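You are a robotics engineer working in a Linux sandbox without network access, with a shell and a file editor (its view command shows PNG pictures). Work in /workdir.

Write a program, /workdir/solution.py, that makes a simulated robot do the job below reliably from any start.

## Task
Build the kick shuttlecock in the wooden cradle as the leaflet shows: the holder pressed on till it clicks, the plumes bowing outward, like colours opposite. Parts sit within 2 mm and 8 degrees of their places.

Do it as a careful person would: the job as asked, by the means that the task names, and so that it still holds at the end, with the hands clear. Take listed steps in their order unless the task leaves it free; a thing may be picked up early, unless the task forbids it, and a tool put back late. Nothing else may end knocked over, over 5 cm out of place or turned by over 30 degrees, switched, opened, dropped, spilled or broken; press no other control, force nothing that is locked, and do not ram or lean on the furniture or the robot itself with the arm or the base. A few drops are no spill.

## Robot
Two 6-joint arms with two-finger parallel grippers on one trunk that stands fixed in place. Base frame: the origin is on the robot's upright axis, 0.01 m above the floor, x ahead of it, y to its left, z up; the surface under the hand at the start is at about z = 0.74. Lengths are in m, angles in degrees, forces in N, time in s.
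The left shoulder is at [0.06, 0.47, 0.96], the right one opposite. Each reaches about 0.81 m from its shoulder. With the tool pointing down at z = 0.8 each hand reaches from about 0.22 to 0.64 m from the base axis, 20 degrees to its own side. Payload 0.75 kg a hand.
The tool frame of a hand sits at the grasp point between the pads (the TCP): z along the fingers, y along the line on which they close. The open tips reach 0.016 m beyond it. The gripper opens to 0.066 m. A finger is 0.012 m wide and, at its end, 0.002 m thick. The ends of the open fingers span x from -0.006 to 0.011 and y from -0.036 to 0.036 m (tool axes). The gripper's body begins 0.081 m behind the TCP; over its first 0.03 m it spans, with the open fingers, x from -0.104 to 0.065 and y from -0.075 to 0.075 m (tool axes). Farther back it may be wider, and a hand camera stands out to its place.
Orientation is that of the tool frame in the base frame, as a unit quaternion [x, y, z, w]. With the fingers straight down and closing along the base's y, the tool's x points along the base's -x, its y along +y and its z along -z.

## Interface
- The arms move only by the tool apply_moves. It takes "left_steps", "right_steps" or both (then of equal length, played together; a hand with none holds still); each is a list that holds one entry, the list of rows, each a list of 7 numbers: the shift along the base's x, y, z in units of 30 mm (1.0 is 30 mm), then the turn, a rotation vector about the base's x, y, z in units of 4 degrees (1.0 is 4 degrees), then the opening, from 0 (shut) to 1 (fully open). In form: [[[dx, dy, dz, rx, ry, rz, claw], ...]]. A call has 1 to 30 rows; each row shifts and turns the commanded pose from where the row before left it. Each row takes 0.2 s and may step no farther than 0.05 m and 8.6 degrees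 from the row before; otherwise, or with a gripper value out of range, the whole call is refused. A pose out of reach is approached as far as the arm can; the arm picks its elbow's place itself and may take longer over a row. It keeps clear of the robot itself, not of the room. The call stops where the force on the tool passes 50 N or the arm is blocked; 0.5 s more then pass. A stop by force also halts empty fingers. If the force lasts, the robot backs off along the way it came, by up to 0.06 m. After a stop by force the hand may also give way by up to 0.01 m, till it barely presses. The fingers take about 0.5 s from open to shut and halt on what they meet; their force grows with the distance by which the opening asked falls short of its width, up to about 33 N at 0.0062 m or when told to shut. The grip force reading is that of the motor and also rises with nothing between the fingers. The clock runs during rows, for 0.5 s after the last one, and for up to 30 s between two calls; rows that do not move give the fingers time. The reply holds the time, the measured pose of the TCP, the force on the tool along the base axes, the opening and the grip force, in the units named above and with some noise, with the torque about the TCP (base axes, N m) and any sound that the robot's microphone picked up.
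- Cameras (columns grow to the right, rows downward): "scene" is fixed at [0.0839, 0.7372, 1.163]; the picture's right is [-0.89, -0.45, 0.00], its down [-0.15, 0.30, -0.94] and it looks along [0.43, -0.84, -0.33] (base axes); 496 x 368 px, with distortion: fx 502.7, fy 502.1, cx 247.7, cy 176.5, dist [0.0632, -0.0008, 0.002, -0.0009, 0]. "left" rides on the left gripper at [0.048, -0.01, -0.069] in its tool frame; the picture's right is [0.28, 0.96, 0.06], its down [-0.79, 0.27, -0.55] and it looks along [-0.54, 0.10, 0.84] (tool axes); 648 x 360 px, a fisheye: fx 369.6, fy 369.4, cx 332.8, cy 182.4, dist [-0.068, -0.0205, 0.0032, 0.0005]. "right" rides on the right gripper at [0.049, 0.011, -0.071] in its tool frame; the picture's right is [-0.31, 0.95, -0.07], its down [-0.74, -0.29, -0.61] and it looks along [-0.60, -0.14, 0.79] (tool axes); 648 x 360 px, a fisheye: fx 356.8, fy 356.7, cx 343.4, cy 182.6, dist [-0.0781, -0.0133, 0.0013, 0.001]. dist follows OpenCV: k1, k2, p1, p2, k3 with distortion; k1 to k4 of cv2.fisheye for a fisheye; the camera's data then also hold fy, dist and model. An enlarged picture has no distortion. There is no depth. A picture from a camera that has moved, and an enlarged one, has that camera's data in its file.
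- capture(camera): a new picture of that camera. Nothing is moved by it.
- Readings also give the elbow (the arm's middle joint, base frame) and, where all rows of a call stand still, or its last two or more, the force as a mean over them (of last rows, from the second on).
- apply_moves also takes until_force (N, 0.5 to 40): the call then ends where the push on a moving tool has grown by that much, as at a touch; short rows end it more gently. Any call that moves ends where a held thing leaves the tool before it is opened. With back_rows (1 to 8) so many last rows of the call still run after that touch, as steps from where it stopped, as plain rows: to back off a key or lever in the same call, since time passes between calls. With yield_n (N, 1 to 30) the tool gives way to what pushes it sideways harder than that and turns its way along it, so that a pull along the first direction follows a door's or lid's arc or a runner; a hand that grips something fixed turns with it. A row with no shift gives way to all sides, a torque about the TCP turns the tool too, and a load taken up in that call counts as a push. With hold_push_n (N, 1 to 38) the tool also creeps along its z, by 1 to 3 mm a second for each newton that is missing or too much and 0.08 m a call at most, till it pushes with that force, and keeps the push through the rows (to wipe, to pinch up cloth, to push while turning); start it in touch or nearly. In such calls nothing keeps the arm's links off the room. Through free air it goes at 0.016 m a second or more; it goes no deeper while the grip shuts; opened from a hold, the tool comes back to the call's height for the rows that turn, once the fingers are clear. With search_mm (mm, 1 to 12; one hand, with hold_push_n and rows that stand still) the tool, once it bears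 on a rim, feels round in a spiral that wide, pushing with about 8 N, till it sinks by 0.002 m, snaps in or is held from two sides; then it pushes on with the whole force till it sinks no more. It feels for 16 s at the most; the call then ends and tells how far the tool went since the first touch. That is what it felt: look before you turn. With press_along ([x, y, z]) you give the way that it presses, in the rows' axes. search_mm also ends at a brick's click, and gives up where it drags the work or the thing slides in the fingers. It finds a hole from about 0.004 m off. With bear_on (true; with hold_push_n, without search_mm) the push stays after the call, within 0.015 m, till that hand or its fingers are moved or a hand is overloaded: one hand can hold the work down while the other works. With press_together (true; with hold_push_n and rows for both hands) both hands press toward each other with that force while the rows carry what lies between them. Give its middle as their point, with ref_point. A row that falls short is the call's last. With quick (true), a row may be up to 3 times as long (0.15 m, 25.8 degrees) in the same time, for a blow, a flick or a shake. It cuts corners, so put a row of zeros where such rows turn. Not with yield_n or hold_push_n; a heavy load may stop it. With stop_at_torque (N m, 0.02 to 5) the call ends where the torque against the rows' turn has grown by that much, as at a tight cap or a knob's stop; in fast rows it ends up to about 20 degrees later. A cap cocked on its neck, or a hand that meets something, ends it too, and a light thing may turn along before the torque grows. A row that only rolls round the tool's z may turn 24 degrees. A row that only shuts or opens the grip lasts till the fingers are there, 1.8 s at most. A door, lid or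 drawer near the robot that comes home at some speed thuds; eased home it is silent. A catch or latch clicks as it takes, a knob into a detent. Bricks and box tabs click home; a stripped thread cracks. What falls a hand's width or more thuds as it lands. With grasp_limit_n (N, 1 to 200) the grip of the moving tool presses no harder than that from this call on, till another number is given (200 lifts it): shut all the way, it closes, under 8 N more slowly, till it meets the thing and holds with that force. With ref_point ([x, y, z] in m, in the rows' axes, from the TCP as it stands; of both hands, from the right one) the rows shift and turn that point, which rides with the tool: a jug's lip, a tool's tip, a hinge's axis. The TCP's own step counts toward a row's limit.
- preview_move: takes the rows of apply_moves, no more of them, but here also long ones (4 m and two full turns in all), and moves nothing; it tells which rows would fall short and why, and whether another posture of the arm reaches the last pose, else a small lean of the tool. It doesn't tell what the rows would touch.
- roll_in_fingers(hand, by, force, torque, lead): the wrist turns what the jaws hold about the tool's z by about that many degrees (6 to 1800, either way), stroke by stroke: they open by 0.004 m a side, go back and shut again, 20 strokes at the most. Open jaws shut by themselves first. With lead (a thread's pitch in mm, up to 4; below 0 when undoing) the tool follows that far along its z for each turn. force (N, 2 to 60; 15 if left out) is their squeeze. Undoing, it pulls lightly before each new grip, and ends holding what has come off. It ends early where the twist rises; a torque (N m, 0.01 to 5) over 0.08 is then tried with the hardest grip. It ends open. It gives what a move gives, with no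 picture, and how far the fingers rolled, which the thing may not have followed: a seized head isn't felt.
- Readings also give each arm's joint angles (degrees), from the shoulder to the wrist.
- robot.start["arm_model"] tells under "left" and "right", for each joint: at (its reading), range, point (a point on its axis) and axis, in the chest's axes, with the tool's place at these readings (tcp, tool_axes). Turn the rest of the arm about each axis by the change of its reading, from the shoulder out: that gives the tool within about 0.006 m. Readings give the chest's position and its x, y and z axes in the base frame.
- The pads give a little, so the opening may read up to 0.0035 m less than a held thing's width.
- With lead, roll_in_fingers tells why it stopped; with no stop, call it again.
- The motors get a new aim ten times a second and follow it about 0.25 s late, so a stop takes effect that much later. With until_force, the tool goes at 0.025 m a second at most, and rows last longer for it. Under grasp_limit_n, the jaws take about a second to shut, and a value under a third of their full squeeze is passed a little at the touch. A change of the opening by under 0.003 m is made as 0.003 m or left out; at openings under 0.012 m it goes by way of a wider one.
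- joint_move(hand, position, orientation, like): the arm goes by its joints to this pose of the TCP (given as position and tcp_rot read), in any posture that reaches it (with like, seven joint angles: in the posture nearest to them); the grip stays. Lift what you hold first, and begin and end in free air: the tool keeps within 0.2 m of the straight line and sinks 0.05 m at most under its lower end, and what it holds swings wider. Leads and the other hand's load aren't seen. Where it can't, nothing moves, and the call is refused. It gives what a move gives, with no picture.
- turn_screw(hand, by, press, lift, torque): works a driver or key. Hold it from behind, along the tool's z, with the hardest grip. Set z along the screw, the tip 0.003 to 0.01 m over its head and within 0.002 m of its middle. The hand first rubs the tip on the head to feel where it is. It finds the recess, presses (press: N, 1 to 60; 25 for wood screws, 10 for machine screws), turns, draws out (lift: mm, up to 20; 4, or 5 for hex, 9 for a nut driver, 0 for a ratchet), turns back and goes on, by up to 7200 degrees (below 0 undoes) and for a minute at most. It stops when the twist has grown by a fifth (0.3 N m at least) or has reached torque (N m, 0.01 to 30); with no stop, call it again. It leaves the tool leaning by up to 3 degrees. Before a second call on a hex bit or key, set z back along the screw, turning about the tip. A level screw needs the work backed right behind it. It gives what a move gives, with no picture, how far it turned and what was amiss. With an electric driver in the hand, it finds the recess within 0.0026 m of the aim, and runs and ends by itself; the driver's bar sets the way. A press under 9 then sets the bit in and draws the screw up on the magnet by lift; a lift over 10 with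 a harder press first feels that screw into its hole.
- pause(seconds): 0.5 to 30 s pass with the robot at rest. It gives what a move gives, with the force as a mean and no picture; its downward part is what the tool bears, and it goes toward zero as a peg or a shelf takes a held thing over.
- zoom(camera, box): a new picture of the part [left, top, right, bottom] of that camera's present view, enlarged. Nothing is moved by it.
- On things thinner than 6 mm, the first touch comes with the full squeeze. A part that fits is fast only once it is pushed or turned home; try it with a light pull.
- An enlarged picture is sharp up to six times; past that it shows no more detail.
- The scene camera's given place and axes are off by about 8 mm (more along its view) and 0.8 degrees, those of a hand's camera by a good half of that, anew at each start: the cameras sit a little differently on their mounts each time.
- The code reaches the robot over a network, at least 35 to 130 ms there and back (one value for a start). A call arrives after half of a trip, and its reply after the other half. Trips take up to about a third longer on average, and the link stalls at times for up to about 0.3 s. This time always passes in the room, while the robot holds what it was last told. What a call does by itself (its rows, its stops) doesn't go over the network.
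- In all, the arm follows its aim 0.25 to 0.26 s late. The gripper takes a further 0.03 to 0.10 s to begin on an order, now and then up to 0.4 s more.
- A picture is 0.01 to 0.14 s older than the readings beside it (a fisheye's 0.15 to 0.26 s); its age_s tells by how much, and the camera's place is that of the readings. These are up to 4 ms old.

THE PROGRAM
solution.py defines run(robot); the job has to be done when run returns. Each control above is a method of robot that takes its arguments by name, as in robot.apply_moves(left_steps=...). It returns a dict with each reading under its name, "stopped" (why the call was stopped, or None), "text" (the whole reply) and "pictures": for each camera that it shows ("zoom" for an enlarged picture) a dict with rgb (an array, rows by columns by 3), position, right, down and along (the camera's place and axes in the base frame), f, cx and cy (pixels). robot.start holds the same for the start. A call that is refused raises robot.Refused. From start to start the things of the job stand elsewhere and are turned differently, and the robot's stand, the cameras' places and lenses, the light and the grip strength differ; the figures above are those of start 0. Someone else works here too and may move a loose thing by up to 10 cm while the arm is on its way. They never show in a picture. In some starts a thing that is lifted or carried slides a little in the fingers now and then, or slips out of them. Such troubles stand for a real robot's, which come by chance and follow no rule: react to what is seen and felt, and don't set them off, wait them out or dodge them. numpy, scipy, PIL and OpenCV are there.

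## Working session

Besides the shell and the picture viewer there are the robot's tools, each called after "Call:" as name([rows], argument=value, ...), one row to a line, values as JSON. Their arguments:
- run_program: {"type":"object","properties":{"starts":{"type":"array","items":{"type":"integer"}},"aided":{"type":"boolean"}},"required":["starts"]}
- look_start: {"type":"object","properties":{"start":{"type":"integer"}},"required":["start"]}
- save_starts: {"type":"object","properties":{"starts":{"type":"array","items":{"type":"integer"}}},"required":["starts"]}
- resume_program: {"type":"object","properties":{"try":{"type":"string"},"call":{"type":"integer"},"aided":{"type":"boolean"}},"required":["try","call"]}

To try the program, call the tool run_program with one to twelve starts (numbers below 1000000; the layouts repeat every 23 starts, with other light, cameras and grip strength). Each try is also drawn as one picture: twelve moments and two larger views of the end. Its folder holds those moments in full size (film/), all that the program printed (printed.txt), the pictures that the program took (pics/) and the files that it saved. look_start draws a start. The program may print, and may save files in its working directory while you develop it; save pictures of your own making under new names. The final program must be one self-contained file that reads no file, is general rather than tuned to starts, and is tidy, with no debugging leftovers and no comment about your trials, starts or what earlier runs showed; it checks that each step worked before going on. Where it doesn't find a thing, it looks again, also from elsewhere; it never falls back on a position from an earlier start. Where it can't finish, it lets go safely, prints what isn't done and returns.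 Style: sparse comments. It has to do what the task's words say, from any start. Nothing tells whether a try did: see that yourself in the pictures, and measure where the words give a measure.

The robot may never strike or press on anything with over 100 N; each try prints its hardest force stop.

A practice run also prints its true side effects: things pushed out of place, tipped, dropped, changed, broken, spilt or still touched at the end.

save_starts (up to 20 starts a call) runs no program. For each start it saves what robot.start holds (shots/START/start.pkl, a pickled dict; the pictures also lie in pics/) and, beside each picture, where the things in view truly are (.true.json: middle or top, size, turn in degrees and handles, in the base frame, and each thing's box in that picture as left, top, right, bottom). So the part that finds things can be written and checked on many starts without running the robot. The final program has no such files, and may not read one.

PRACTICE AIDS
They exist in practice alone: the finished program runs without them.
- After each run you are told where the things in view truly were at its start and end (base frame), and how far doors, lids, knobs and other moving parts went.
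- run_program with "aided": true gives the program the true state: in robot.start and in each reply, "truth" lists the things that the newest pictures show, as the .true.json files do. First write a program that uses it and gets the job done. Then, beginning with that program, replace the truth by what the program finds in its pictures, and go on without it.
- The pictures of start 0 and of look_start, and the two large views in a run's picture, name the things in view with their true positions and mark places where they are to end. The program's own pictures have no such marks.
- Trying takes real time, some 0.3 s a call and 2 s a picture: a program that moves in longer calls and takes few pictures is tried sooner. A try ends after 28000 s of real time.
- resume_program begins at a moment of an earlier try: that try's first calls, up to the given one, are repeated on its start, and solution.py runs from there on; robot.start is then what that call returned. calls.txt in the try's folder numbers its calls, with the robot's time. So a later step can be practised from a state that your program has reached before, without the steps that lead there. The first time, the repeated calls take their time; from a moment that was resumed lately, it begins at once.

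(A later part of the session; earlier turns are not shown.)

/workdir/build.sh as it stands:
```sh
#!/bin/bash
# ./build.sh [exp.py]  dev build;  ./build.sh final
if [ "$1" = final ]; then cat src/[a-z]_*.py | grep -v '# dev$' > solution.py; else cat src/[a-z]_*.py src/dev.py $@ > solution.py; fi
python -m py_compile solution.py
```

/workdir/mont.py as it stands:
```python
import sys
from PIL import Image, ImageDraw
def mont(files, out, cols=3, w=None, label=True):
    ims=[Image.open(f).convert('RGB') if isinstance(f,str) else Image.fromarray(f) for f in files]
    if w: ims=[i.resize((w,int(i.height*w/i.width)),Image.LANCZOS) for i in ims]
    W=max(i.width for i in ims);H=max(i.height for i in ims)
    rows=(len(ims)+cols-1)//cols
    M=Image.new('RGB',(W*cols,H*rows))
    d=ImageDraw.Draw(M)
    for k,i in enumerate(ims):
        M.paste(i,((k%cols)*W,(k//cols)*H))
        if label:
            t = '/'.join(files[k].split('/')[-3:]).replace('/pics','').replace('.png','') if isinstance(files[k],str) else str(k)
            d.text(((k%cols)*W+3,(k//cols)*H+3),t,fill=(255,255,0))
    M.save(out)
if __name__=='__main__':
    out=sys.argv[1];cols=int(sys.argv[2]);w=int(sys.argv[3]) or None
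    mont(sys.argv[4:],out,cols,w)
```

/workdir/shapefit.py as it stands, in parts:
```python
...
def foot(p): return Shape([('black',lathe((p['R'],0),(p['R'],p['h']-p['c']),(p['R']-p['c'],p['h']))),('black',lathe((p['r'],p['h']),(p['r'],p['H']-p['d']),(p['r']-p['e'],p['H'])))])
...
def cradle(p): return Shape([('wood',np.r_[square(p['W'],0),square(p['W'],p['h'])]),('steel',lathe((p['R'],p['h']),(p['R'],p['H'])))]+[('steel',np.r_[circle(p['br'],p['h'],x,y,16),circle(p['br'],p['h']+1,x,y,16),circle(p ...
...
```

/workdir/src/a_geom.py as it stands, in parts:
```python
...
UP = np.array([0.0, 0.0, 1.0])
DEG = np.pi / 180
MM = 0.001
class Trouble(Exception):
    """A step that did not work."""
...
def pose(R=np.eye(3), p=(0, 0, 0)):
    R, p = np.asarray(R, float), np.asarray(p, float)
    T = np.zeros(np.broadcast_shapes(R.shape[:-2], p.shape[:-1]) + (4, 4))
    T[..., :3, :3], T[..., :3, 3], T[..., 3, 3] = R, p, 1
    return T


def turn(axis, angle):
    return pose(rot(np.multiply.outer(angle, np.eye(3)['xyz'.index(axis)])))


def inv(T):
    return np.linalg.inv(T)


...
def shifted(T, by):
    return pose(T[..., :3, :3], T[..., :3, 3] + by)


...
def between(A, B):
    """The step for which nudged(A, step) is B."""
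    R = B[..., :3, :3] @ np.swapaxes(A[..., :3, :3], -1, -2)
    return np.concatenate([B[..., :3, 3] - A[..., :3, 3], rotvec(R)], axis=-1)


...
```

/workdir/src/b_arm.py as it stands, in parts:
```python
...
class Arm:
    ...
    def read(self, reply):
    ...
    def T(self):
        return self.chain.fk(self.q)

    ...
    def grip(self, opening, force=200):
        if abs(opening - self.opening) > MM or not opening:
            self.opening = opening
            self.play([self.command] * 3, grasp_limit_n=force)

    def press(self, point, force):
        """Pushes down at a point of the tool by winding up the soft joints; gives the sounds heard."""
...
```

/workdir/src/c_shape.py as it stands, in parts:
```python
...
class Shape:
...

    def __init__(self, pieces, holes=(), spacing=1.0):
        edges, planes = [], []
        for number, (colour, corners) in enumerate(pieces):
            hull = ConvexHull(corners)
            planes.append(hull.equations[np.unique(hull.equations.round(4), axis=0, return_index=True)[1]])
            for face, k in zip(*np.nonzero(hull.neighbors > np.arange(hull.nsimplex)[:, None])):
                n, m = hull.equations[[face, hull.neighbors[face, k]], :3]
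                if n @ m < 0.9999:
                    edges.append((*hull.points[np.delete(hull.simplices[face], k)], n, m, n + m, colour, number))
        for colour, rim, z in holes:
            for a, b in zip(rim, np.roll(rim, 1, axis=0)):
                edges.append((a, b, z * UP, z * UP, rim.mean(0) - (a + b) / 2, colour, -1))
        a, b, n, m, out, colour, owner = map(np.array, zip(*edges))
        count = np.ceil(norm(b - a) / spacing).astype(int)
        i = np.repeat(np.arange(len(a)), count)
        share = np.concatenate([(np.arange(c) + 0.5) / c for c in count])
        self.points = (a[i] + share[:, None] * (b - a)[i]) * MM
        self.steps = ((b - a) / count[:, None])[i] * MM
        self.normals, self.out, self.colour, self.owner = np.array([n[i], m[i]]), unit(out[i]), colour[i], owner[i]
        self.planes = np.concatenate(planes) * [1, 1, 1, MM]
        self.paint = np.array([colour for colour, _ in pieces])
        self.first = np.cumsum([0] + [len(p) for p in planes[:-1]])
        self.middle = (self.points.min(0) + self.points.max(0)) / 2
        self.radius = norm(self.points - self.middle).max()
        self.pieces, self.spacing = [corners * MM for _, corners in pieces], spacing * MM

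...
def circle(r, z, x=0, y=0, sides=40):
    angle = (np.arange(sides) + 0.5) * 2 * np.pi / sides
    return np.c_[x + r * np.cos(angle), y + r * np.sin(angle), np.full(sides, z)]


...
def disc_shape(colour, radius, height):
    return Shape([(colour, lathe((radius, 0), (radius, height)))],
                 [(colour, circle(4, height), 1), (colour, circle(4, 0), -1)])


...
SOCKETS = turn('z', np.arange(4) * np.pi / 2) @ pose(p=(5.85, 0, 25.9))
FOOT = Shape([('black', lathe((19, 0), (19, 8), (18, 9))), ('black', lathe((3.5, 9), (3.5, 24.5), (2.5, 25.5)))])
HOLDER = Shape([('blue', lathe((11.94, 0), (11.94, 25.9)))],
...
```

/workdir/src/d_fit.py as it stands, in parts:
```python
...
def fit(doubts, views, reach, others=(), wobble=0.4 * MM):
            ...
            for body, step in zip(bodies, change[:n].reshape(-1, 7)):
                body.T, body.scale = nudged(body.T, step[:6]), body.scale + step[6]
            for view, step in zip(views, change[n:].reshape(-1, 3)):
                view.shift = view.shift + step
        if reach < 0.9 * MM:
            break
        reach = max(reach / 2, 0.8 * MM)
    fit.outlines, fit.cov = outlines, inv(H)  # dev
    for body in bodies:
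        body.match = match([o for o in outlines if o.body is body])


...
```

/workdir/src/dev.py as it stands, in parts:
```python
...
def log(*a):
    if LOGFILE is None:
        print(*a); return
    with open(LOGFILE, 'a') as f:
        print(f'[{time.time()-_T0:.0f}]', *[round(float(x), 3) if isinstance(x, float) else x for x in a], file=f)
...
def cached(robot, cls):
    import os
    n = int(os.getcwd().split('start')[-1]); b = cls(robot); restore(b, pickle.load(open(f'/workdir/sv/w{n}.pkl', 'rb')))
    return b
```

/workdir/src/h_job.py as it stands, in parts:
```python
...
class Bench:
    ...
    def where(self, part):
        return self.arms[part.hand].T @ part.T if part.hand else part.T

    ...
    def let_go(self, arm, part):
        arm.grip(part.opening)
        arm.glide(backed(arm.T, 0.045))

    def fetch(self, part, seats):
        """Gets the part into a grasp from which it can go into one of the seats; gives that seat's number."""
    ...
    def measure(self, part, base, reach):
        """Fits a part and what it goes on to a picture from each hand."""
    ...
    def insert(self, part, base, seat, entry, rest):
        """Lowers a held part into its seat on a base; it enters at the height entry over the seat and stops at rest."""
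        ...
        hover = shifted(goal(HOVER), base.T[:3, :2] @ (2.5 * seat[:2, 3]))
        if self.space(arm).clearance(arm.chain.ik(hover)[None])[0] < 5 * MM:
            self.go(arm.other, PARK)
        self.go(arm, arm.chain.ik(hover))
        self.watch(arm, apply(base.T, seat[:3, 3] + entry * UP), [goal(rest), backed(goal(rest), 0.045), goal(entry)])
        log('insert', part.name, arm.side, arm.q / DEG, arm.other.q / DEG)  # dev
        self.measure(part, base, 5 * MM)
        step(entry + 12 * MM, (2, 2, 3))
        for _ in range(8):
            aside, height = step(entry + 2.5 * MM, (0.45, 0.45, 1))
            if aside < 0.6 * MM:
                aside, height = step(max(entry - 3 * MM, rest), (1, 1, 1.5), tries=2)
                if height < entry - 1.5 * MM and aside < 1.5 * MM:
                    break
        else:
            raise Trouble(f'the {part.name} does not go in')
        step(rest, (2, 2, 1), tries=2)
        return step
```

Call:
run_program(starts=[1,8])

```text
start 1: the program ran to its end; ended at 92 s after 90 calls; force stops 0; side effects: kick foot is still touched; picture: runs/028_start1/film.png
truly, at the start (base frame, m): rubber foot middle [0.278, -0.188, 0.763], turned -87.0 degrees; steel washer middle [0.432, -0.006, 0.768], turned -91.0 degrees; red disc middle [0.363, 0.007, 0.769], turned -102.0 degrees; yellow disc middle [0.501, -0.018, 0.769], turned 68.0 degrees; pink plume middle [0.46, 0.074, 0.754], turned 66.0 degrees; green plume middle [0.496, -0.153, 0.763], turned 50.0 degrees; pink plume middle [0.339, -0.101, 0.754], turned -174.0 degrees; green plume middle [0.576, -0.126, 0.753], turned 94.0 degrees; feather holder middle [0.272, -0.021, 0.763], turned 48.0 degrees; feather block middle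 [0.43, -0.223, 0.761], turned -111.0 degrees; peg board middle [0.438, -0.007, 0.762], turned -100.0 degrees; tension disc middle [0.516, 0.15, 0.77], turned 55.0 degrees; tension buffer middle [0.574, 0.108, 0.764], turned 55.0 degrees; tension disc middle [0.554, 0.203, 0.77], turned 55.0 degrees; thread guide middle [0.636, 0.064, 0.789], turned 55.0 degrees; parts board middle [0.597, 0.132, 0.763], turned -125.0 degrees
truly, at the end (base frame, m): rubber foot middle [0.443, -0.095, 0.779], turned -102.0 degrees; steel washer middle [0.432, -0.006, 0.768], turned -91.0 degrees; red disc middle [0.363, 0.007, 0.769], turned -102.0 degrees; yellow disc middle [0.501, -0.018, 0.769], turned 68.0 degrees; pink plume middle [0.46, 0.074, 0.754], turned 66.0 degrees; green plume middle [0.496, -0.153, 0.763], turned 50.0 degrees; pink plume middle [0.329, -0.073, 0.754], turned -174.0 degrees; green plume middle [0.576, -0.126, 0.753], turned 94.0 degrees; feather holder middle [0.272, -0.021, 0.763], turned 48.0 degrees; peg board middle [0.438, -0.007, 0.762], turned -100.0 degrees; feather block middle [0.43, -0.223, 0.761], turned -111.0 degrees; tension disc middle [0.516, 0.15, 0.77], turned 55.0 degrees; tension buffer middle [0.574, 0.108, 0.764], turned 55.0 degrees; thread guide middle [0.636, 0.064, 0.789], turned 55.0 degrees; parts board middle [0.597, 0.132, 0.763], turned -125.0 degrees; tension disc middle [0.554, 0.203, 0.77], turned 55.0 degrees

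start 8: the program ran to its end; ended at 90 s after 89 calls; force stops 0; side effects: kick foot is still touched; picture: runs/028_start8/film.png
truly, at the start (base frame, m): rubber foot middle [0.406, 0.32, 0.759], turned 67.0 degrees; steel washer middle [0.428, 0.228, 0.765], turned -50.0 degrees; red disc middle [0.494, 0.254, 0.766], turned 96.0 degrees; yellow disc middle [0.36, 0.202, 0.766], turned 117.0 degrees; pink plume middle [0.484, -0.082, 0.739], turned 75.0 degrees; green plume middle [0.322, -0.049, 0.747], turned 172.0 degrees; pink plume middle [0.631, 0.135, 0.751], turned 129.0 degrees; green plume middle [0.59, 0.089, 0.751], turned -77.0 degrees; feather holder middle [0.319, 0.085, 0.759], turned -37.0 degrees; feather block middle [0.508, 0.007, 0.776], turned -91.0 degrees; peg board middle [0.432, 0.23, 0.758], turned -69.0 degrees; tension disc middle [0.61, 0.373, 0.765], turned 126.0 degrees; folded red t-shirt middle [0.593, -0.279, 0.777], turned -90.0 degrees; tension disc middle [0.646, 0.323, 0.765], turned 126.0 degrees; folded red t-shirt middle [0.596, -0.275, 0.756], turned -93.0 degrees; brass pillar middle [0.664, 0.412, 0.769], turned 126.0 degrees
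truly, at the end (base frame, m): rubber foot middle [0.501, 0.122, 0.778], turned -29.0 degrees; steel washer middle [0.428, 0.228, 0.765], turned -50.0 degrees; red disc middle [0.494, 0.254, 0.766], turned 96.0 degrees; yellow disc middle [0.36, 0.202, 0.766], turned 117.0 degrees; pink plume middle [0.484, -0.082, 0.739], turned 75.0 degrees; green plume middle [0.322, -0.049, 0.747], turned 172.0 degrees; pink plume middle [0.631, 0.135, 0.751], turned 129.0 degrees; green plume middle [0.59, 0.089, 0.751], turned -77.0 degrees; feather holder middle [0.319, 0.085, 0.759], turned -37.0 degrees; feather block middle [0.508, 0.007, 0.776], turned -91.0 degrees; peg board middle [0.432, 0.23, 0.758], turned -69.0 degrees; tension disc middle [0.646, 0.323, 0.765], turned 126.0 degrees; tension disc middle [0.61, 0.373, 0.765], turned 126.0 degrees; folded red t-shirt middle [0.593, -0.279, 0.777], turned -90.0 degrees; folded red t-shirt middle [0.596, -0.275, 0.756], turned -93.0 degrees; tension buffer middle [0.7, 0.362, 0.76], turned 126.0 degrees
```

```bash
cd /workdir; grep -hv "close\|miss\|direct\|measure" runs/028_start1/log.txt runs/028_start8/log.txt | cut -c1-200
```

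```text
[1] pick rubber foot right 0.172 0.127 [-0. -0. -1.] [ 53.13  23.08 117.59  -2.43  39.86 -21.02]
[15]   hold rubber foot 0.853 6.2 [-1.89 -1.08  2.74 -0.78 -0.15 -4.25] #5
[23] insert rubber foot right [ 45.48  45.61  62.41  -3.    72.91 -13.92] [ 35.36  39.18  78.36  50.04  50.5  -89.69]
[32]     at 14.947 [-2.1   1.07 14.77 -0.38  0.9   0.05] [-2.3 -2.6  0.7] [ 0.58  2.87 29.17]
[39]     at 5.447 [ 0.32 -0.68  5.33 -0.2   0.49  0.48] [-0.8 -1.5  0.8] [ 0.59  2.89 29.13]
[42]     at 5.447 [-0.36  0.04  5.35 -0.    0.55  0.95] [-0.1 -0.2 -0.1] [ 0.5   2.92 29.1 ]
[46]     at 0.0 [-0.68  0.19  2.67  0.78  0.87 -8.39] [-6.6 -6.8  4. ] [ 0.41  4.16 27.63]
[54]     at 5.447 [-0.88  0.28  2.83  0.95  0.63  2.72] [-1.2 -1.1 -5.5] [ 0.87  4.34 28.81]
[62]     at 5.447 [-0.94  0.12  2.74  0.88  0.67  4.55] [-3.5 -2.6 -1. ] [ 0.77  4.35 30.3 ]
[69]     at 5.447 [-0.84  0.01  2.75  0.83  1.23  0.61] [-4.4 -3.  -0.6] [ 0.45  4.9  32.25]
[77]     at 5.447 [-0.66 -0.78  2.56  0.3   1.54  0.02] [ 0.8  2.5 -1.5] [ 0.39  5.84 34.98]
[84]     at 5.447 [ 0.7   0.07  5.09 -0.79  1.13  0.33] [ 0.7 -0.5 -1.4] [ 0.21  5.09 36.5 ]
[91]     at 5.447 [ 0.65 -0.06  5.09 -0.81  1.06  1.43] [ 0.6  0.4 -3. ] [ 0.32  4.98 36.5 ]
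[91] Traceback (most recent call last):
  File "solution.py", line 1480, in run
    b.insert(p,base,seat,entry*s,rest*s);arm=b.arms[p.hand]
    ~~~~~~~~^^^^^^^^^^^^^^^^^^^^^^^^^^^^
  File "solution.py", line 1412, in insert
    raise Trouble(f'the {part.name} does not go in')
<run_path>.Trouble: the rubber foot does not go in

[1] pick rubber foot left 0.247 0.137 [ 0.05  0.17 -0.98] [ 26.7   25.71 113.96  -9.24  42.53 112.29]
[15]   hold rubber foot 0.869 6.5 [-0.38  0.92  2.48  0.35  3.06  1.65] #5
[25] insert rubber foot left [37.48 39.51 74.19  2.69 52.68  9.72] [  36.28   47.62   61.45   43.3    48.96 -110.91]
[30]     at 15.013 [ 0.95  0.89 14.2   0.09  0.32 -0.61] [-6.   4.7  0.8] [ 0.93  1.68 30.53]
[34]     at 5.513 [-0.17 -0.09  6.15 -0.59  0.34  2.21] [ 1.1 -0.8  1.4] [ 1.07  1.67 30.65]
[38]     at 0.013 [ 0.09  0.09  1.73  2.96  1.76 -0.06] [-7.4  6.7  3.9] [ 0.37  1.43 30.93]
[45]     at 5.513 [-0.33 -0.2   6.88 -0.68  1.09 -0.43] [ 2.  -0.8 -1.6] [ 0.92  1.15 30.28]
[48]     at 0.013 [-0.4   0.03  1.78  0.55  3.3  -1.93] [-7.3  5.1  5.1] [ 1.4   1.27 30.23]
[53]     at 5.513 [ 0.21 -0.39  6.52 -0.24  0.83 -0.31] [ 5.2 -5.2 -3.4] [ 1.36  0.66 30.04]
[57]     at 0.013 [ 0.4   0.85  1.77  1.74  1.63 -2.56] [-0.1 -0.1  6.3] [ 1.2   1.15 29.17]
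[64]     at 5.513 [-0.58 -0.47  6.71  0.12  0.5  -2.93] [ 2.2 -1.4 -2. ] [ 0.81  0.93 28.38]
[70]     at 5.513 [-0.14 -0.19  5.89  0.3   0.61  2.21] [-2.   2.3  0.1] [ 1.04  0.64 28.22]
[74]     at 0.013 [ 0.64 -0.98  1.63 -0.99 -2.71  1.61] [-5.9  5.7  5. ] [ 1.08  2.05 28.02]
[80]     at 5.513 [ 0.69 -0.36  5.69 -1.46 -2.85 -4.51] [-4.3  1.7  2.3] [ 1.27  3.2  27.41]
[85]     at 5.513 [ 0.37 -0.26  4.63  1.01  1.99  0.67] [ 1.2 -0.1  0.5] [ 0.91  1.61 27.68]
[89]     at 0.013 [ 0.04 -0.14  1.61  2.08 -1.28  1.73] [ 7.2 -5.6 -3.1] [-0.17  2.82 27.92]
[97]     at 5.513 [ 0.26 -0.6   6.99 -1.38 -0.12 -0.75] [ 0.2 -0.5 -1.3] [ 0.61  2.52 27.35]
[97] Traceback (most recent call last):
  File "solution.py", line 1480, in run
    b.insert(p,base,seat,entry*s,rest*s);arm=b.arms[p.hand]
    ~~~~~~~~^^^^^^^^^^^^^^^^^^^^^^^^^^^^
  File "solution.py", line 1412, in insert
    raise Trouble(f'the {part.name} does not go in')
<run_path>.Trouble: the rubber foot does not go in
```

```bash
cd /workdir; grep -h measure runs/028_start*/log.txt | sed -n '1,6p;13,18p'; python mont.py v/a.png 2 0 runs/028_start1/s0{09,10,11,12}.jpg runs/028_start8/s0{08,09}.jpg; ls runs/028_start8/pics | tail -8
```

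```text
[25]   measure 0.875 0.738 [-0.5  0.6  0.1  0.1 -0.  -0. ] #6
[32]   measure 0.876 0.77 [-0.4  0.6  0.1  0.1 -0.  -0.1] #7
[39]   measure 0.872 0.714 [-0.4  0.5  0.1 -0.   0.3  0.1] #8
[42]   measure 0.875 0.709 [-0.4  0.6  0.1  0.2  0.1  0.2] #9
[46]   measure 0.859 0.679 [-0.4  0.6  0.2  0.   0.2  0.1] #10
[54]   measure 0.873 0.698 [-0.4  0.6  0.1 -0.   0.4  0.3] #11
[30]   measure 0.859 0.681 [ 0.3  0.1 -0.  -0.3 -0.6  0.1] #7
[34]   measure 0.855 0.598 [ 0.3 -0.1 -0.1 -0.3 -0.6  0.2] #8
[38]   measure 0.839 0.577 [ 0.6 -0.   0.1 -0.5 -0.6  0.2] #9
[45]   measure 0.855 0.615 [ 0.6 -0.1 -0.2 -0.4 -0.6  0.2] #10
[48]   measure 0.851 0.592 [ 0.6  0.1  0.1 -0.5 -0.5  0.2] #11
[53]   measure 0.841 0.606 [ 0.3  0.1 -0.2 -0.4 -0.5  0.2] #12
093_zoom.json
093_zoom.png
094_zoom.json
094_zoom.png
102_zoom.json
102_zoom.png
103_zoom.json
103_zoom.png
```

View /workdir/v/a.png

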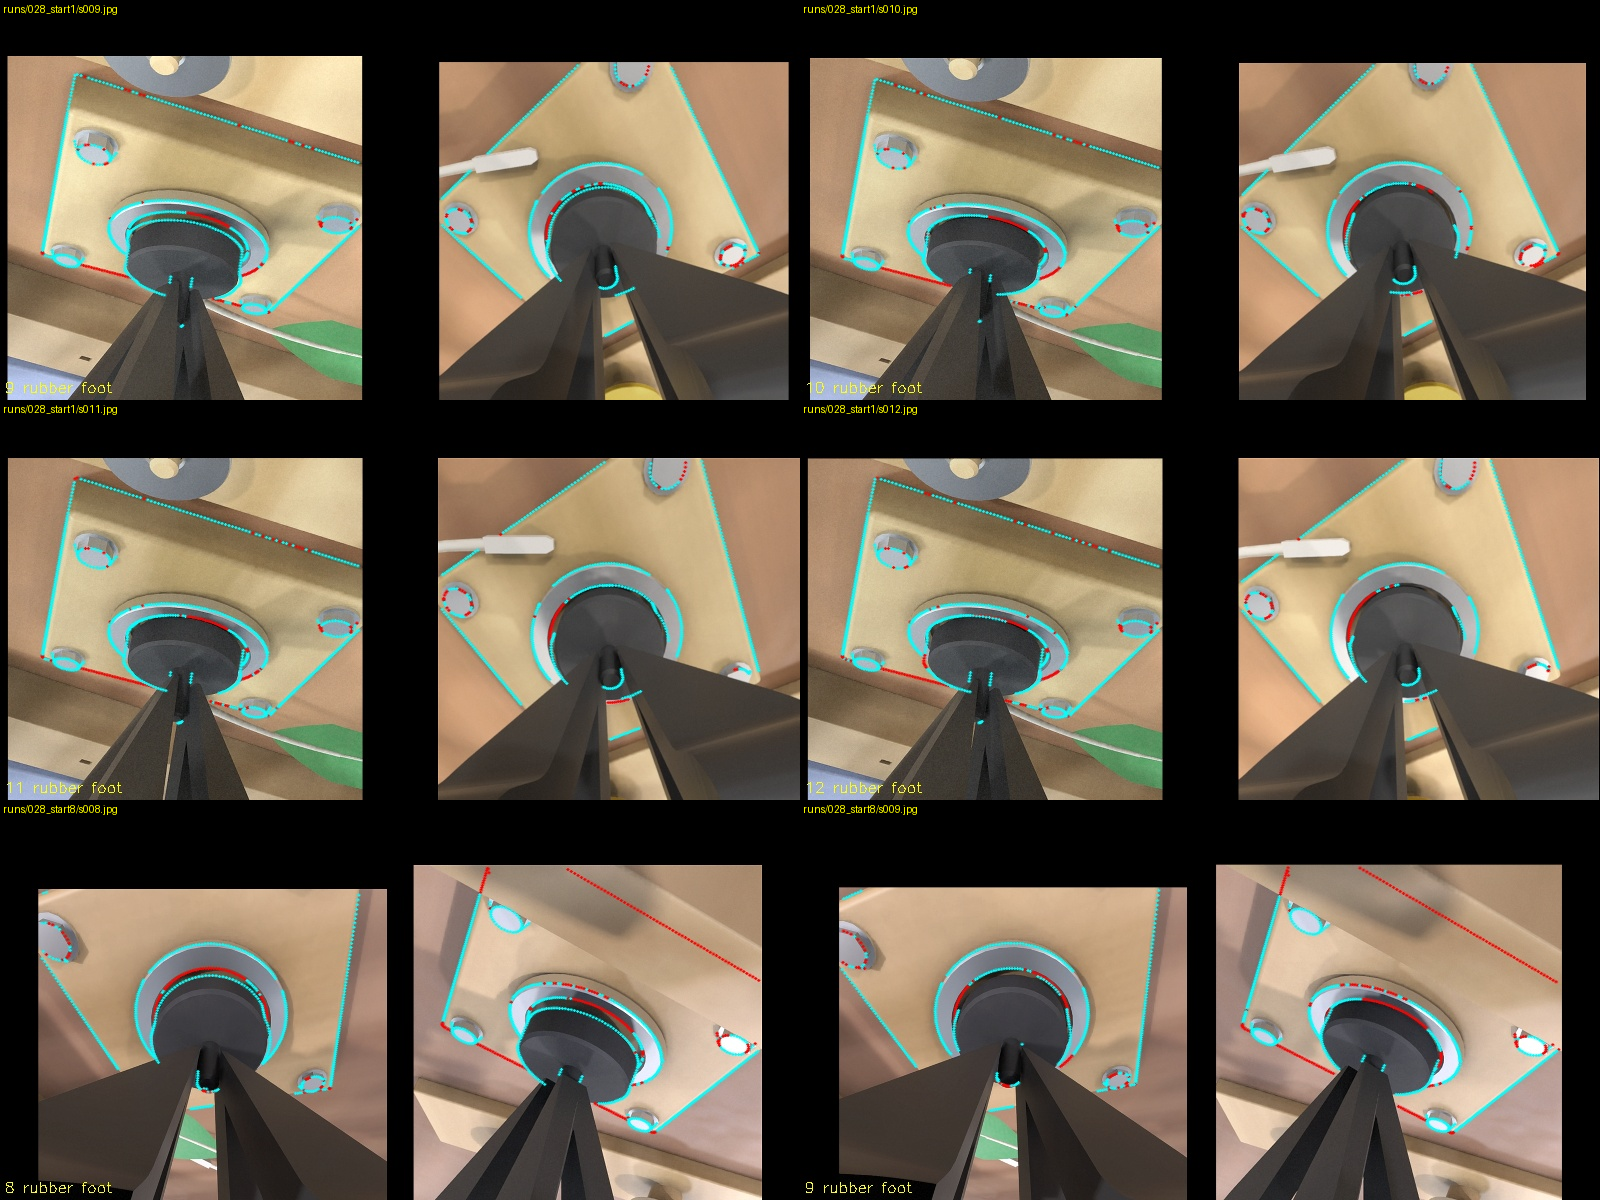

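```bash
cd /workdir; python - <<'E'
p='src/d_fit.py';s=open(p).read()
s=s.replace("""    for body in bodies:
        body.match =""","""    for body, (T, _) in zip(bodies, first):
        if body.shape.round:
            body.T = body.T @ turn('z', between(inv(T) @ body.T, pose())[5])
        body.match =""")
open(p,'w').write(s)
p='src/c_shape.py';s=open(p).read()
s=s.replace("holes=(), spacing=1.0):\n        edges, planes = [], []","holes=(), spacing=1.0, round=False):\n        edges, planes, self.round = [], [], round")
s=s.replace("(colour, circle(4, 0), -1)])","(colour, circle(4, 0), -1)], round=True)").replace("(2.5, 25.5)))])","(2.5, 25.5)))], round=True)")
open(p,'w').write(s)
p='src/h_job.py';s=open(p).read()
a=s.index("        for _ in range(8):\n            aside")
s=s[:a]+'''        for _ in range(8):
            aside, height = step(entry + 2.5 * MM, (0.45, 0.45, 1))
            if aside < 0.6 * MM:
                aside, height = step(max(entry - 3 * MM, rest), (1, 1, 1.5), tries=1)
                if aside < 1.5 * MM:
                    break
        else:
            raise Trouble(f'the {part.name} does not go in')
        return step
'''
open(p,'w').write(s)
E
cat > exp/e1.py <<'E'
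SPIN=turn('z',np.arange(0,360,15)*DEG)
def run(robot):
    import traceback
    b=cached(robot,Bench);s=b.foot.scale*MM
    b.cradle.T=b.cradle.T@turn('z',-np.round(np.arctan2(b.cradle.T[1,0],b.cradle.T[0,0])/(np.pi/2))*np.pi/2)
    try:
      for p,base,z,entry,rest in ((b.foot,b.cradle,12,3,0),(b.washer,b.foot,9,16.5,6),(b.red,b.foot,11,14.5,6),(b.yellow,b.foot,14,11.5,6),(b.holder,b.foot,17,8.5,0)):
        seats=shifted(SPIN[::6 if p is b.holder else 1],z*s*UP)
        seat=seats[b.fetch(p,base.T@seats)]
        step=b.insert(p,base,seat,entry*s,rest*s);arm=b.arms[p.hand]
        if rest: step(rest*s,(2,2,1),tries=2)
        else:
            for F in (4,8,14,22,32):
                arm.grip(0,200);r=arm.press(p.T[:3,3],F);arm.grip(0,p.squeeze);b.measure(p,base,3*MM);log('after press',F,between(seat,inv(base.T)@b.where(p))/np.repeat([MM,DEG],3),arm.force)
        p.T,p.hand,p.seated=base.T@seat,None,True
        if p is b.foot: p.T=base.T@seats[0]
        b.let_go(arm,p);b.measure(p,base,2*MM);log('placed',p.name,between(seat,inv(base.T)@p.T)/np.repeat([MM,DEG],3))
    except Exception: log(traceback.format_exc()[-300:])
E
./build.sh exp/e1.py
```

```text
(no output)
```

Call:
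run_program(starts=[1,8])

```text
start 1: the program ran to its end; ended at 381 s after 294 calls; force stops 0; side effects: none; picture: runs/029_start1/film.png
truly, at the start (base frame, m): rubber foot middle [0.278, -0.188, 0.763], turned -87.0 degrees; steel washer middle [0.432, -0.006, 0.768], turned -91.0 degrees; red disc middle [0.363, 0.007, 0.769], turned -102.0 degrees; yellow disc middle [0.501, -0.018, 0.769], turned 68.0 degrees; pink plume middle [0.46, 0.074, 0.754], turned 66.0 degrees; green plume middle [0.496, -0.153, 0.763], turned 50.0 degrees; pink plume middle [0.339, -0.101, 0.754], turned -174.0 degrees; green plume middle [0.576, -0.126, 0.753], turned 94.0 degrees; feather holder middle [0.272, -0.021, 0.763], turned 48.0 degrees; feather block middle [0.43, -0.223, 0.761], turned -111.0 degrees; peg board middle [0.438, -0.007, 0.762], turned -100.0 degrees; tension disc middle [0.516, 0.15, 0.77], turned 55.0 degrees; tension buffer middle [0.574, 0.108, 0.764], turned 55.0 degrees; tension disc middle [0.554, 0.203, 0.77], turned 55.0 degrees; thread guide middle [0.636, 0.064, 0.789], turned 55.0 degrees; parts board middle [0.597, 0.132, 0.763], turned -125.0 degrees
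truly, at the end (base frame, m): rubber foot middle [0.442, -0.095, 0.774], turned -141.0 degrees; steel washer middle [0.442, -0.094, 0.772], turned -164.0 degrees; red disc middle [0.442, -0.094, 0.775], turned -127.0 degrees; yellow disc middle [0.442, -0.094, 0.777], turned 106.0 degrees; pink plume middle [0.46, 0.074, 0.754], turned 66.0 degrees; green plume middle [0.496, -0.153, 0.763], turned 50.0 degrees; pink plume middle [0.339, -0.101, 0.754], turned -174.0 degrees; green plume middle [0.576, -0.126, 0.753], turned 94.0 degrees; feather holder middle [0.442, -0.095, 0.791], turned -11.0 degrees; peg board middle [0.438, -0.007, 0.762], turned -100.0 degrees; feather block middle [0.43, -0.223, 0.761], turned -111.0 degrees; tension disc middle [0.516, 0.15, 0.77], turned 55.0 degrees; tension buffer middle [0.574, 0.108, 0.764], turned 55.0 degrees; thread guide middle [0.636, 0.064, 0.789], turned 55.0 degrees; parts board middle [0.597, 0.132, 0.763], turned -125.0 degrees; brass pillar middle [0.612, 0.161, 0.773], turned 55.0 degrees

start 8: the program ran to its end; ended at 393 s after 306 calls; force stops 0; side effects: none; picture: runs/029_start8/film.png
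truly, at the start (base frame, m): rubber foot middle [0.406, 0.32, 0.759], turned 67.0 degrees; steel washer middle [0.428, 0.228, 0.765], turned -50.0 degrees; red disc middle [0.494, 0.254, 0.766], turned 96.0 degrees; yellow disc middle [0.36, 0.202, 0.766], turned 117.0 degrees; pink plume middle [0.484, -0.082, 0.739], turned 75.0 degrees; green plume middle [0.322, -0.049, 0.747], turned 172.0 degrees; pink plume middle [0.631, 0.135, 0.751], turned 129.0 degrees; green plume middle [0.59, 0.089, 0.751], turned -77.0 degrees; feather holder middle [0.319, 0.085, 0.759], turned -37.0 degrees; feather block middle [0.508, 0.007, 0.776], turned -91.0 degrees; peg board middle [0.432, 0.23, 0.758], turned -69.0 degrees; tension disc middle [0.61, 0.373, 0.765], turned 126.0 degrees; folded red t-shirt middle [0.593, -0.279, 0.777], turned -90.0 degrees; tension disc middle [0.646, 0.323, 0.765], turned 126.0 degrees; folded red t-shirt middle [0.596, -0.275, 0.756], turned -93.0 degrees; brass pillar middle [0.664, 0.412, 0.769], turned 126.0 degrees
truly, at the end (base frame, m): rubber foot middle [0.501, 0.122, 0.771], turned -52.0 degrees; steel washer middle [0.501, 0.122, 0.769], turned -109.0 degrees; red disc middle [0.501, 0.122, 0.771], turned 46.0 degrees; yellow disc middle [0.501, 0.122, 0.774], turned 41.0 degrees; pink plume middle [0.484, -0.082, 0.739], turned 75.0 degrees; green plume middle [0.322, -0.049, 0.747], turned 172.0 degrees; pink plume middle [0.631, 0.135, 0.751], turned 129.0 degrees; green plume middle [0.59, 0.089, 0.751], turned -77.0 degrees; feather holder middle [0.501, 0.122, 0.788], turned -91.0 degrees; feather block middle [0.508, 0.007, 0.776], turned -91.0 degrees; peg board middle [0.431, 0.231, 0.758], turned -69.0 degrees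; tension disc middle [0.646, 0.323, 0.765], turned 126.0 degrees; folded red t-shirt middle [0.593, -0.279, 0.777], turned -90.0 degrees; tension disc middle [0.61, 0.373, 0.765], turned 126.0 degrees; folded red t-shirt middle [0.596, -0.275, 0.756], turned -93.0 degrees; tension buffer middle [0.7, 0.362, 0.76], turned 126.0 degrees
```

```bash
cd /workdir; grep -hv "close\|miss\|direct\|measure" runs/029_start1/log.txt runs/029_start8/log.txt | cut -c1-200
```

```text
[1] pick rubber foot right 0.172 0.127 [-0. -0. -1.] [ 53.13  23.08 117.59  -2.43  39.86 -21.02]
[21]   hold rubber foot 0.815 5.6 [-0.   -0.37  2.01  1.49 -0.09  0.01] #5
[30] insert rubber foot right [44.71 45.44 62.49 -1.07 72.67 25.77] [  35.51   48.58   78.55   75.08   48.4  -112.61]
[38]     at 14.947 [ 1.27 -0.43 15.3  -1.01  0.67 -0.11] [-6.2 -6.6  0.9] [ 0.59  3.74 29.89]
[45]     at 5.447 [-0.92 -0.16  4.11 -0.69  0.25  0.7 ] [ 1.9  2.9 -2.7] [ 0.12  3.8  30.3 ]
[52]     at 5.447 [ 0.25 -0.2   4.05 -0.81 -0.06  0.7 ] [ 4.3  2.7 -1.9] [ 0.46  3.69 30.26]
[55]     at 0.0 [0.15 0.11 2.25 0.08 0.5  0.63] [5.3 3.7 3.3] [ 0.12  3.66 30.17]
[57]   pressed 4 [5.8 4.5 6. ] [446.91 -90.66 792.96]
[61] after press 4 [0.19 0.42 1.85 0.46 0.43 0.65] [ 3.7  2.9 -1.4]
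[64]   pressed 8 [4.3 4.2 5.8] [447.2  -90.87 792.86]
[69] after press 8 [0.33 0.19 1.87 0.87 0.5  0.63] [7.  6.1 0.7]
[72]   pressed 14 [4.7 3.  9.1] [446.2  -91.48 791.74]
[77] after press 14 [-0.61  0.14  0.72  1.37  0.65  0.55] [4.5 3.7 0. ]
[81]   pressed 22 [-1.3 -1.9 18.1] [446.07 -91.45 791.23]
[86] after press 22 [-0.84 -0.07  0.04  0.61  0.43  0.48] [ 1.  -0.3 -0.9]
[91]   pressed 32 [-0.6 -1.2 25.3] [446.28 -91.28 790.23]
[96] after press 32 [-0.88 -0.03  0.04  0.65  0.59  0.44] [ 5.3  3.3 -1.3]
[101] placed rubber foot [-0.46  0.29  0.2  -0.23 -0.08 45.  ]
[103] pick steel washer right 3.118 2.588 [ 0.17  0.3  -0.94] [ 50.88  49.04  69.47   2.58  42.39 -12.35]
[122]   hold steel washer 0.762 27.2 [ 0.81 -0.89 -1.17 -0.26  1.45  0.11] #21
[138] insert steel washer right [ 52.8   39.11  79.23 -27.33  54.51  77.77] [ 30.23  56.47  45.64  58.68  73.34 130.6 ]
[150]     at 28.207 [ 0.52 -0.71 25.75 -0.7  -2.57 -0.22] [ 5.   5.6 -3.5] [ 1.02  1.55 12.85]
[159]     at 18.707 [ 0.32 -0.53 20.11 -0.02 -0.39 -0.08] [ 1.   0.  -0.4] [ 0.93  1.31 12.79]
[167]     at 18.707 [ 0.05 -0.55 18.36 -0.1  -0.45 -0.22] [-1.1 -2.3  0.7] [ 0.95  1.49 12.95]
[170]     at 13.207 [ 1.09  1.89 15.67 -0.45 -0.59 -0.02] [1.1 0.9 3.9] [ 1.31  1.31 12.5 ]
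[173]     at 18.707 [-0.11 -0.35 18.56 -2.13  0.41 -0.26] [-3.5 -3.7 -0.5] [ 1.19  1.3  12.43]
[176]     at 13.207 [ 0.04 -0.38 13.33 -1.5   0.08 -0.22] [2.5 1.5 1.3] [ 1.16  1.33 12.31]
[180]     at 5.894 [ 0.28 -0.14  6.18  0.1   2.76  0.36] [1.1 2.9 5.8] [ 1.    1.1  12.06]
[187] placed steel washer [-0.16 -0.04  0.44  2.58 -0.84  0.04]
[189] pick red disc right 1.152 0.78 [ 0.05  0.17 -0.98] [ 57.3   49.38  66.79   1.23  54.81 -18.69]
[209]   hold red disc 0.592 35.0 [ 0.05  0.71  0.39 -0.3   0.03  0.06] #35
[222] insert red disc right [44.93 39.25 76.26 -1.53 55.29 -3.93] [ 36.66  42.96  94.11 107.73  45.63  88.85]
[229]     at 26.243 [-0.66 -0.78 25.29 -0.59  0.7  -0.18] [-4.9 -5.8  1.2] [ 0.43  0.51 13.77]
[234]     at 16.743 [-0.26 -0.07 17.47 -1.12  0.67  0.12] [-6.3 -6.1  0.8] [ 0.53  0.53 13.8 ]
[238]     at 11.243 [ 0.53  0.36 13.34 -0.27 -0.12  0.14] [ 7.4  5.6 -2.6] [ 0.49  0.37 13.71]
[242]     at 5.894 [-0.36  0.14  5.67 -0.3  -0.94  0.16] [1.5 0.7 2.6] [ 0.68  0.49 13.79]
[247] placed red disc [-0.21  0.15  0.   -0.29 -0.18  0.  ]
[249] pick yellow disc right 1.761 0.863 [ 0.25  0.22 -0.94] [47.08 57.21 52.9  -4.86 50.63  7.93]
[274]   hold yellow disc 0.811 35.0 [-1.08 -0.5   0.15 -0.08 -0.43  0.03] #46
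[284] insert yellow disc right [ 40.81  35.45  84.51  14.76  46.08 -48.17] [ 37.15  42.56  82.56  74.07  47.58 -19.43]
[290]     at 23.296 [-1.6  -1.01 22.53 -0.32  0.76  0.04] [-2.1 -1.9  1.6] [-1.3  -0.27 14.35]
[300]     at 13.796 [ 0.12 -0.11 14.58 -0.3  -0.    0.16] [-1.3  0.2  0.8] [-1.2  -0.18 14.25]
[304]     at 8.296 [ 0.05  0.74  9.24 -0.06  0.59 -0.36] [0.9 0.7 2.5] [-1.22 -0.28 14.32]
[307]     at 5.894 [-0.01  0.02  7.14  0.82  0.11 -0.46] [0.5 1.6 2. ] [-1.54 -0.32 14.12]
[312] placed yellow disc [-0.16 -0.08 -0.1   0.19 -0.03  0.  ]
[313] pick feather holder right 0.137 0.094 [-0.01  0.17 -0.98] [ 63.47  38.21  89.47   4.84  44.44 -34.13]
[330]   hold feather holder 0.649 22.1 [-1.2  -0.97  0.21 -0.05 -0.39 -0.07] #57
[351] insert feather holder right [46.04 37.83 73.93 -4.71 59.9  13.39] [  34.64   41.56   67.54   45.1    56.94 -127.38]
[360]     at 20.349 [-0.39 -0.47 21.42  1.13  0.5  -0.16] [-0.1  1.5  2.8] [ 1.18  0.9  29.61]
[372]     at 10.849 [ 0.15 -0.12 10.07  0.33 -0.19 -0.  ] [0.8 0.4 0.3] [ 1.25  0.99 29.99]
[377]     at 5.349 [0.1  0.11 7.62 0.03 0.31 0.06] [-4.4 -5.8  2.7] [ 1.21  1.04 29.73]
[386]   pressed 4 [-4.3 -5.8  5.6] [444.66 -90.85 814.17]
[396] after press 4 [ 0.06  0.27  6.25 -0.57  0.18  0.08] [-2.6 -3.5  2.2]
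[407]   pressed 8 [-3.6 -6.8 10.9] [444.64 -90.52 813.06]
[417] after press 8 [ 0.01 -0.17  4.92 -0.95  0.28 -0.12] [-4.8 -5.1  3.3]
[428]   pressed 14 [-0.4 -2.1 14.4] [444.75 -90.53 811.97]
[438] after press 14 [ 0.09  0.07  3.94 -0.97  0.41 -0.14] [-1.8 -2.9  4. ]
[455]   NOTE 361.9 None ['heard: snap'] ['stopped', 'text', 'heard', 'pictures']
[455]   pressed 22 [-0.9 -3.5 17.1] [444.56 -90.83 807.16]
[479] after press 22 [-0.04 -0.15 -0.8  -1.08  0.46 -0.17] [-0.2 -1.1  0.9]
[517]   pressed 32 [ 1.7  0.6 24.6] [444.46 -90.92 806.07]
[545] after press 32 [ 0.01 -0.01 -0.67  0.13  0.48  0.05] [0.8 0.4 0.9]
[554] placed feather holder [ 0.06 -0.07 -0.63  0.49  0.83  0.03]
[1] pick rubber foot left 0.247 0.137 [ 0.05  0.17 -0.98] [ 26.7   25.71 113.96  -9.24  42.53 112.29]
[21]   hold rubber foot 0.87 6.5 [-0.63  0.85  2.33  0.17  2.87 -0.03] #5
[32] insert rubber foot left [36.33 39.79 73.72  6.72 53.32 -9.69] [ 37.53  43.2   71.26  46.62  44.05 -69.99]
[40]     at 15.013 [ 0.35 -0.6  15.96 -0.23  0.46 -0.38] [-6.9  5.1  1.2] [ 0.79  1.78 30.71]
[44]     at 5.513 [ 0.27  0.72  5.94 -0.41 -0.32  0.17] [ 1.3 -0.5  0.2] [ 1.32  2.16 30.2 ]
[51]     at 5.513 [ 0.14  0.27  5.93 -0.5  -0.3   0.11] [0.1 0.9 1.9] [ 1.44  2.16 30.22]
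[54]     at 0.013 [-0.15  0.41  2.15  1.78  1.23  0.18] [-7.2  6.   4.4] [ 0.97  1.94 30.6 ]
[57]   pressed 4 [-2.2  1.7  5.8] [502.02 123.7  788.73]
[61] after press 4 [ 0.07 -0.14  0.56  4.8   1.67 -0.07] [-4.8  3.5  3.2]
[64]   pressed 8 [-1.9  0.9 12.2] [502.27 123.54 788.65]
[68] after press 8 [ 0.13 -0.12  0.67  5.06  1.66 -0.16] [-0.7  1.   3.4]
[72]   pressed 14 [-4.1  3.6 15.9] [502.48 123.55 788.55]
[77] after press 14 [-0.24  0.03  0.59  4.92  1.65 -0.15] [-5.2  3.4  1.7]
[82]   pressed 22 [-4.3  4.6 21.7] [502.64 123.65 787.35]
[87] after press 22 [ 0.24 -0.19  0.09  3.75  0.81 -0.2 ] [-0.7  0.5  2.7]
[92]   pressed 32 [-0.9  1.2 29.4] [502.84 123.63 786.86]
[98] after press 32 [ 0.31 -0.15 -0.    3.08  0.63 -0.14] [-0.1  0.   2.8]
[102] placed rubber foot [  0.44  -0.26   0.88   0.21  -0.59 120.  ]
[104] pick steel washer left 2.8 2.453 [ 0.17  0.04 -0.98] [ 35.08  30.13 105.2   -7.24  38.03  59.89]
[123]   hold steel washer 0.784 27.5 [ 2.03  0.37 -0.57  0.14  0.03 -0.03] #21
[137] insert steel washer left [36.59 43.25 68.8   5.67 57.37 -9.71] [ 33.75  44.39  69.37  67.04  45.48 137.81]
[143]     at 28.574 [ 1.67 -1.26 29.83  1.31  0.44  0.07] [-5.1  2.9  0.7] [ 2.93 -2.76 13.05]
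[152]     at 19.074 [-0.24 -0.7  17.75 -0.01  0.34 -0.1 ] [-1.8  2.  -0.7] [ 3.28 -2.6  13.23]
[160]     at 19.074 [ 0.52  0.29 17.78  0.38  0.34  0.03] [ 0.8 -0.3 -1.5] [ 3.1  -2.6  13.27]
[163]     at 13.574 [ 0.19 -0.44 14.03 -0.44 -0.28 -0.03] [ 4.4 -2.7  0.3] [ 3.14 -2.71 13.22]
[167]     at 6.027 [ 0.05 -0.02  6.34 -1.93 -0.93 -0.01] [-5.5  4.9  0.8] [ 2.97 -2.18 12.33]
[171] placed steel washer [-0.2   0.38  0.5  -2.27 -0.71  0.  ]
[173] pick red disc left 1.184 0.903 [ 0.17  0.   -0.99] [26.64 35.14 95.21 -2.13 40.27 35.56]
[193]   hold red disc 0.827 35.5 [ 0.06  0.48 -0.61  0.19  0.32 -0.04] #33
[206] insert red disc left [ 36.03  42.02  71.13   7.62  55.35 -10.59] [35.74 51.52 75.49 98.19 45.39 62.13]
[213]     at 26.565 [ 1.44 -0.59 27.05  0.79 -0.56 -0.14] [ 4.1 -2.   0.2] [ 0.42 -0.37 13.58]
[222]     at 17.065 [-0.04  0.68 16.61  0.83 -0.09  0.51] [-6.6  4.7  0.8] [ 0.26 -0.22 13.89]
[230]     at 17.065 [-0.36  0.16 16.65  0.83 -0.54  0.47] [2.  0.3 0.5] [ 0.31 -0.19 13.75]
[233]     at 11.565 [-0.12 -0.03 12.49  0.88 -0.43  0.46] [-5.   4.4  0.7] [ 0.46 -0.39 13.69]
[236]     at 6.027 [ 0.39 -0.14  6.56 -1.5   0.77  0.14] [ 1.1 -1.5  2. ] [ 0.48 -0.21 13.56]
[241] placed red disc [ 0.22 -0.02  0.05 -0.26 -0.25  0.  ]
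[243] pick yellow disc left 1.057 0.882 [-0. -0. -1.] [ 40.05  27.88 108.65   5.42  42.34   9.46]
[261]   hold yellow disc 0.78 35.5 [ 0.06 -0.13  0.41  0.21  0.47  0.  ] #45
[276] insert yellow disc left [ 37.14  50.01  54.62   4.67  74.69 -69.  ] [ 67.54  36.36  89.03 -77.76  37.31  18.94]
[282]     at 23.551 [ 1.24  0.13 23.18 -0.96  0.42 -0.09] [ 2.1 -1.1  1.9] [ 0.12 -2.17 13.53]
[287]     at 14.051 [-0.08  0.09 13.77  0.42  1.07 -0.  ] [-7.9  6.5  0.1] [ 0.19 -2.3  13.84]
[291]     at 8.551 [ 0.61 -0.41  9.83  0.3   1.02 -0.02] [-7.6  5.   2. ] [ 0.29 -2.48 13.86]
[300]     at 6.027 [ 0.64 -0.97  8.44  0.1  -0.93 -0.01] [ 3.4 -3.3  0.4] [ 0.27 -1.58 13.39]
[307] placed yellow disc [-0.07 -0.28 -0.03 -2.19  1.68  0.01]
[308] pick feather holder left 0.182 0.115 [ 0.17  0.03 -0.99] [58.48 34.68 96.5  -7.96 44.84 76.34]
[327]   hold feather holder 0.749 22.5 [-0.09 -0.88 -0.04  0.19  0.07  0.2 ] #56
[355] insert feather holder left [37.59 41.24 67.66  3.09 60.93 -7.03] [ 30.2   46.88  79.09  93.76  49.61 108.89]
[367]     at 20.538 [-0.79 -0.03 20.04 -0.16  0.26 -0.28] [-6.8  5.2  0.6] [ 0.63 -0.34 29.96]
[385]     at 11.038 [ 0.75  0.51 10.51 -0.01  0.22  0.42] [ 1.3 -0.9  0.7] [ 0.43 -0.34 30.12]
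[403]     at 11.038 [ 0.83  0.47 10.26  0.05  0.33  0.52] [1.  0.6 1.2] [ 0.41 -0.38 30.15]
[420]     at 11.038 [ 0.03 -0.11 10.09 -0.02  0.12  0.6 ] [0.9 1.  0.9] [ 0.53 -0.18 30.31]
[426]     at 5.538 [ 0.27 -0.05  7.52  0.02  0.33  0.51] [-1.8  1.5  3.9] [ 0.37 -0.36 30.07]
[439]   pressed 4 [-4.3  3.7  6. ] [502.41 123.8  811.29]
[451] after press 4 [0.09 0.08 5.53 0.13 0.41 0.44] [-3.5  2.9  2.3]
[462]   pressed 8 [-0.1  1.   9.7] [502.16 123.81 809.79]
[474] after press 8 [-0.1   0.02  3.95  0.52  0.26  0.51] [-2.3  3.1  1.9]
[487]   NOTE 365.9 None ['heard: snap'] ['stopped', 'text', 'heard', 'pictures']
[487]   pressed 14 [ 2.8 -0.7 11.5] [501.51 124.45 805.49]
[500] after press 14 [-0.51  0.18 -0.5   0.77  0.24  0.54] [ 4.6 -3.6  1.4]
[522]   pressed 22 [ 4.4 -2.1 17.5] [501.62 124.35 803.84]
[545] after press 22 [-0.45  0.44 -2.15  0.57 -0.12  0.46] [ 7.2 -4.2  1.8]
[580]   pressed 32 [ 3.5 -1.3 26.3] [501.4  124.74 803.02]
[604] after press 32 [-0.47  0.05 -2.73  1.31 -0.84  0.53] [ 1.3 -1.4  1.7]
[613] placed feather holder [-0.3   0.03 -2.06 -1.37 -0.91  0.52]
```

```bash
cd /workdir; ls runs/029_start8/s0*.jpg | tail -1; python mont.py v/a.png 2 0 runs/029_start8/s0{16,28,51,61,64,68}.jpg runs/029_start1/s0{60,67}.jpg
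```

```text
runs/029_start8/s068.jpg
```

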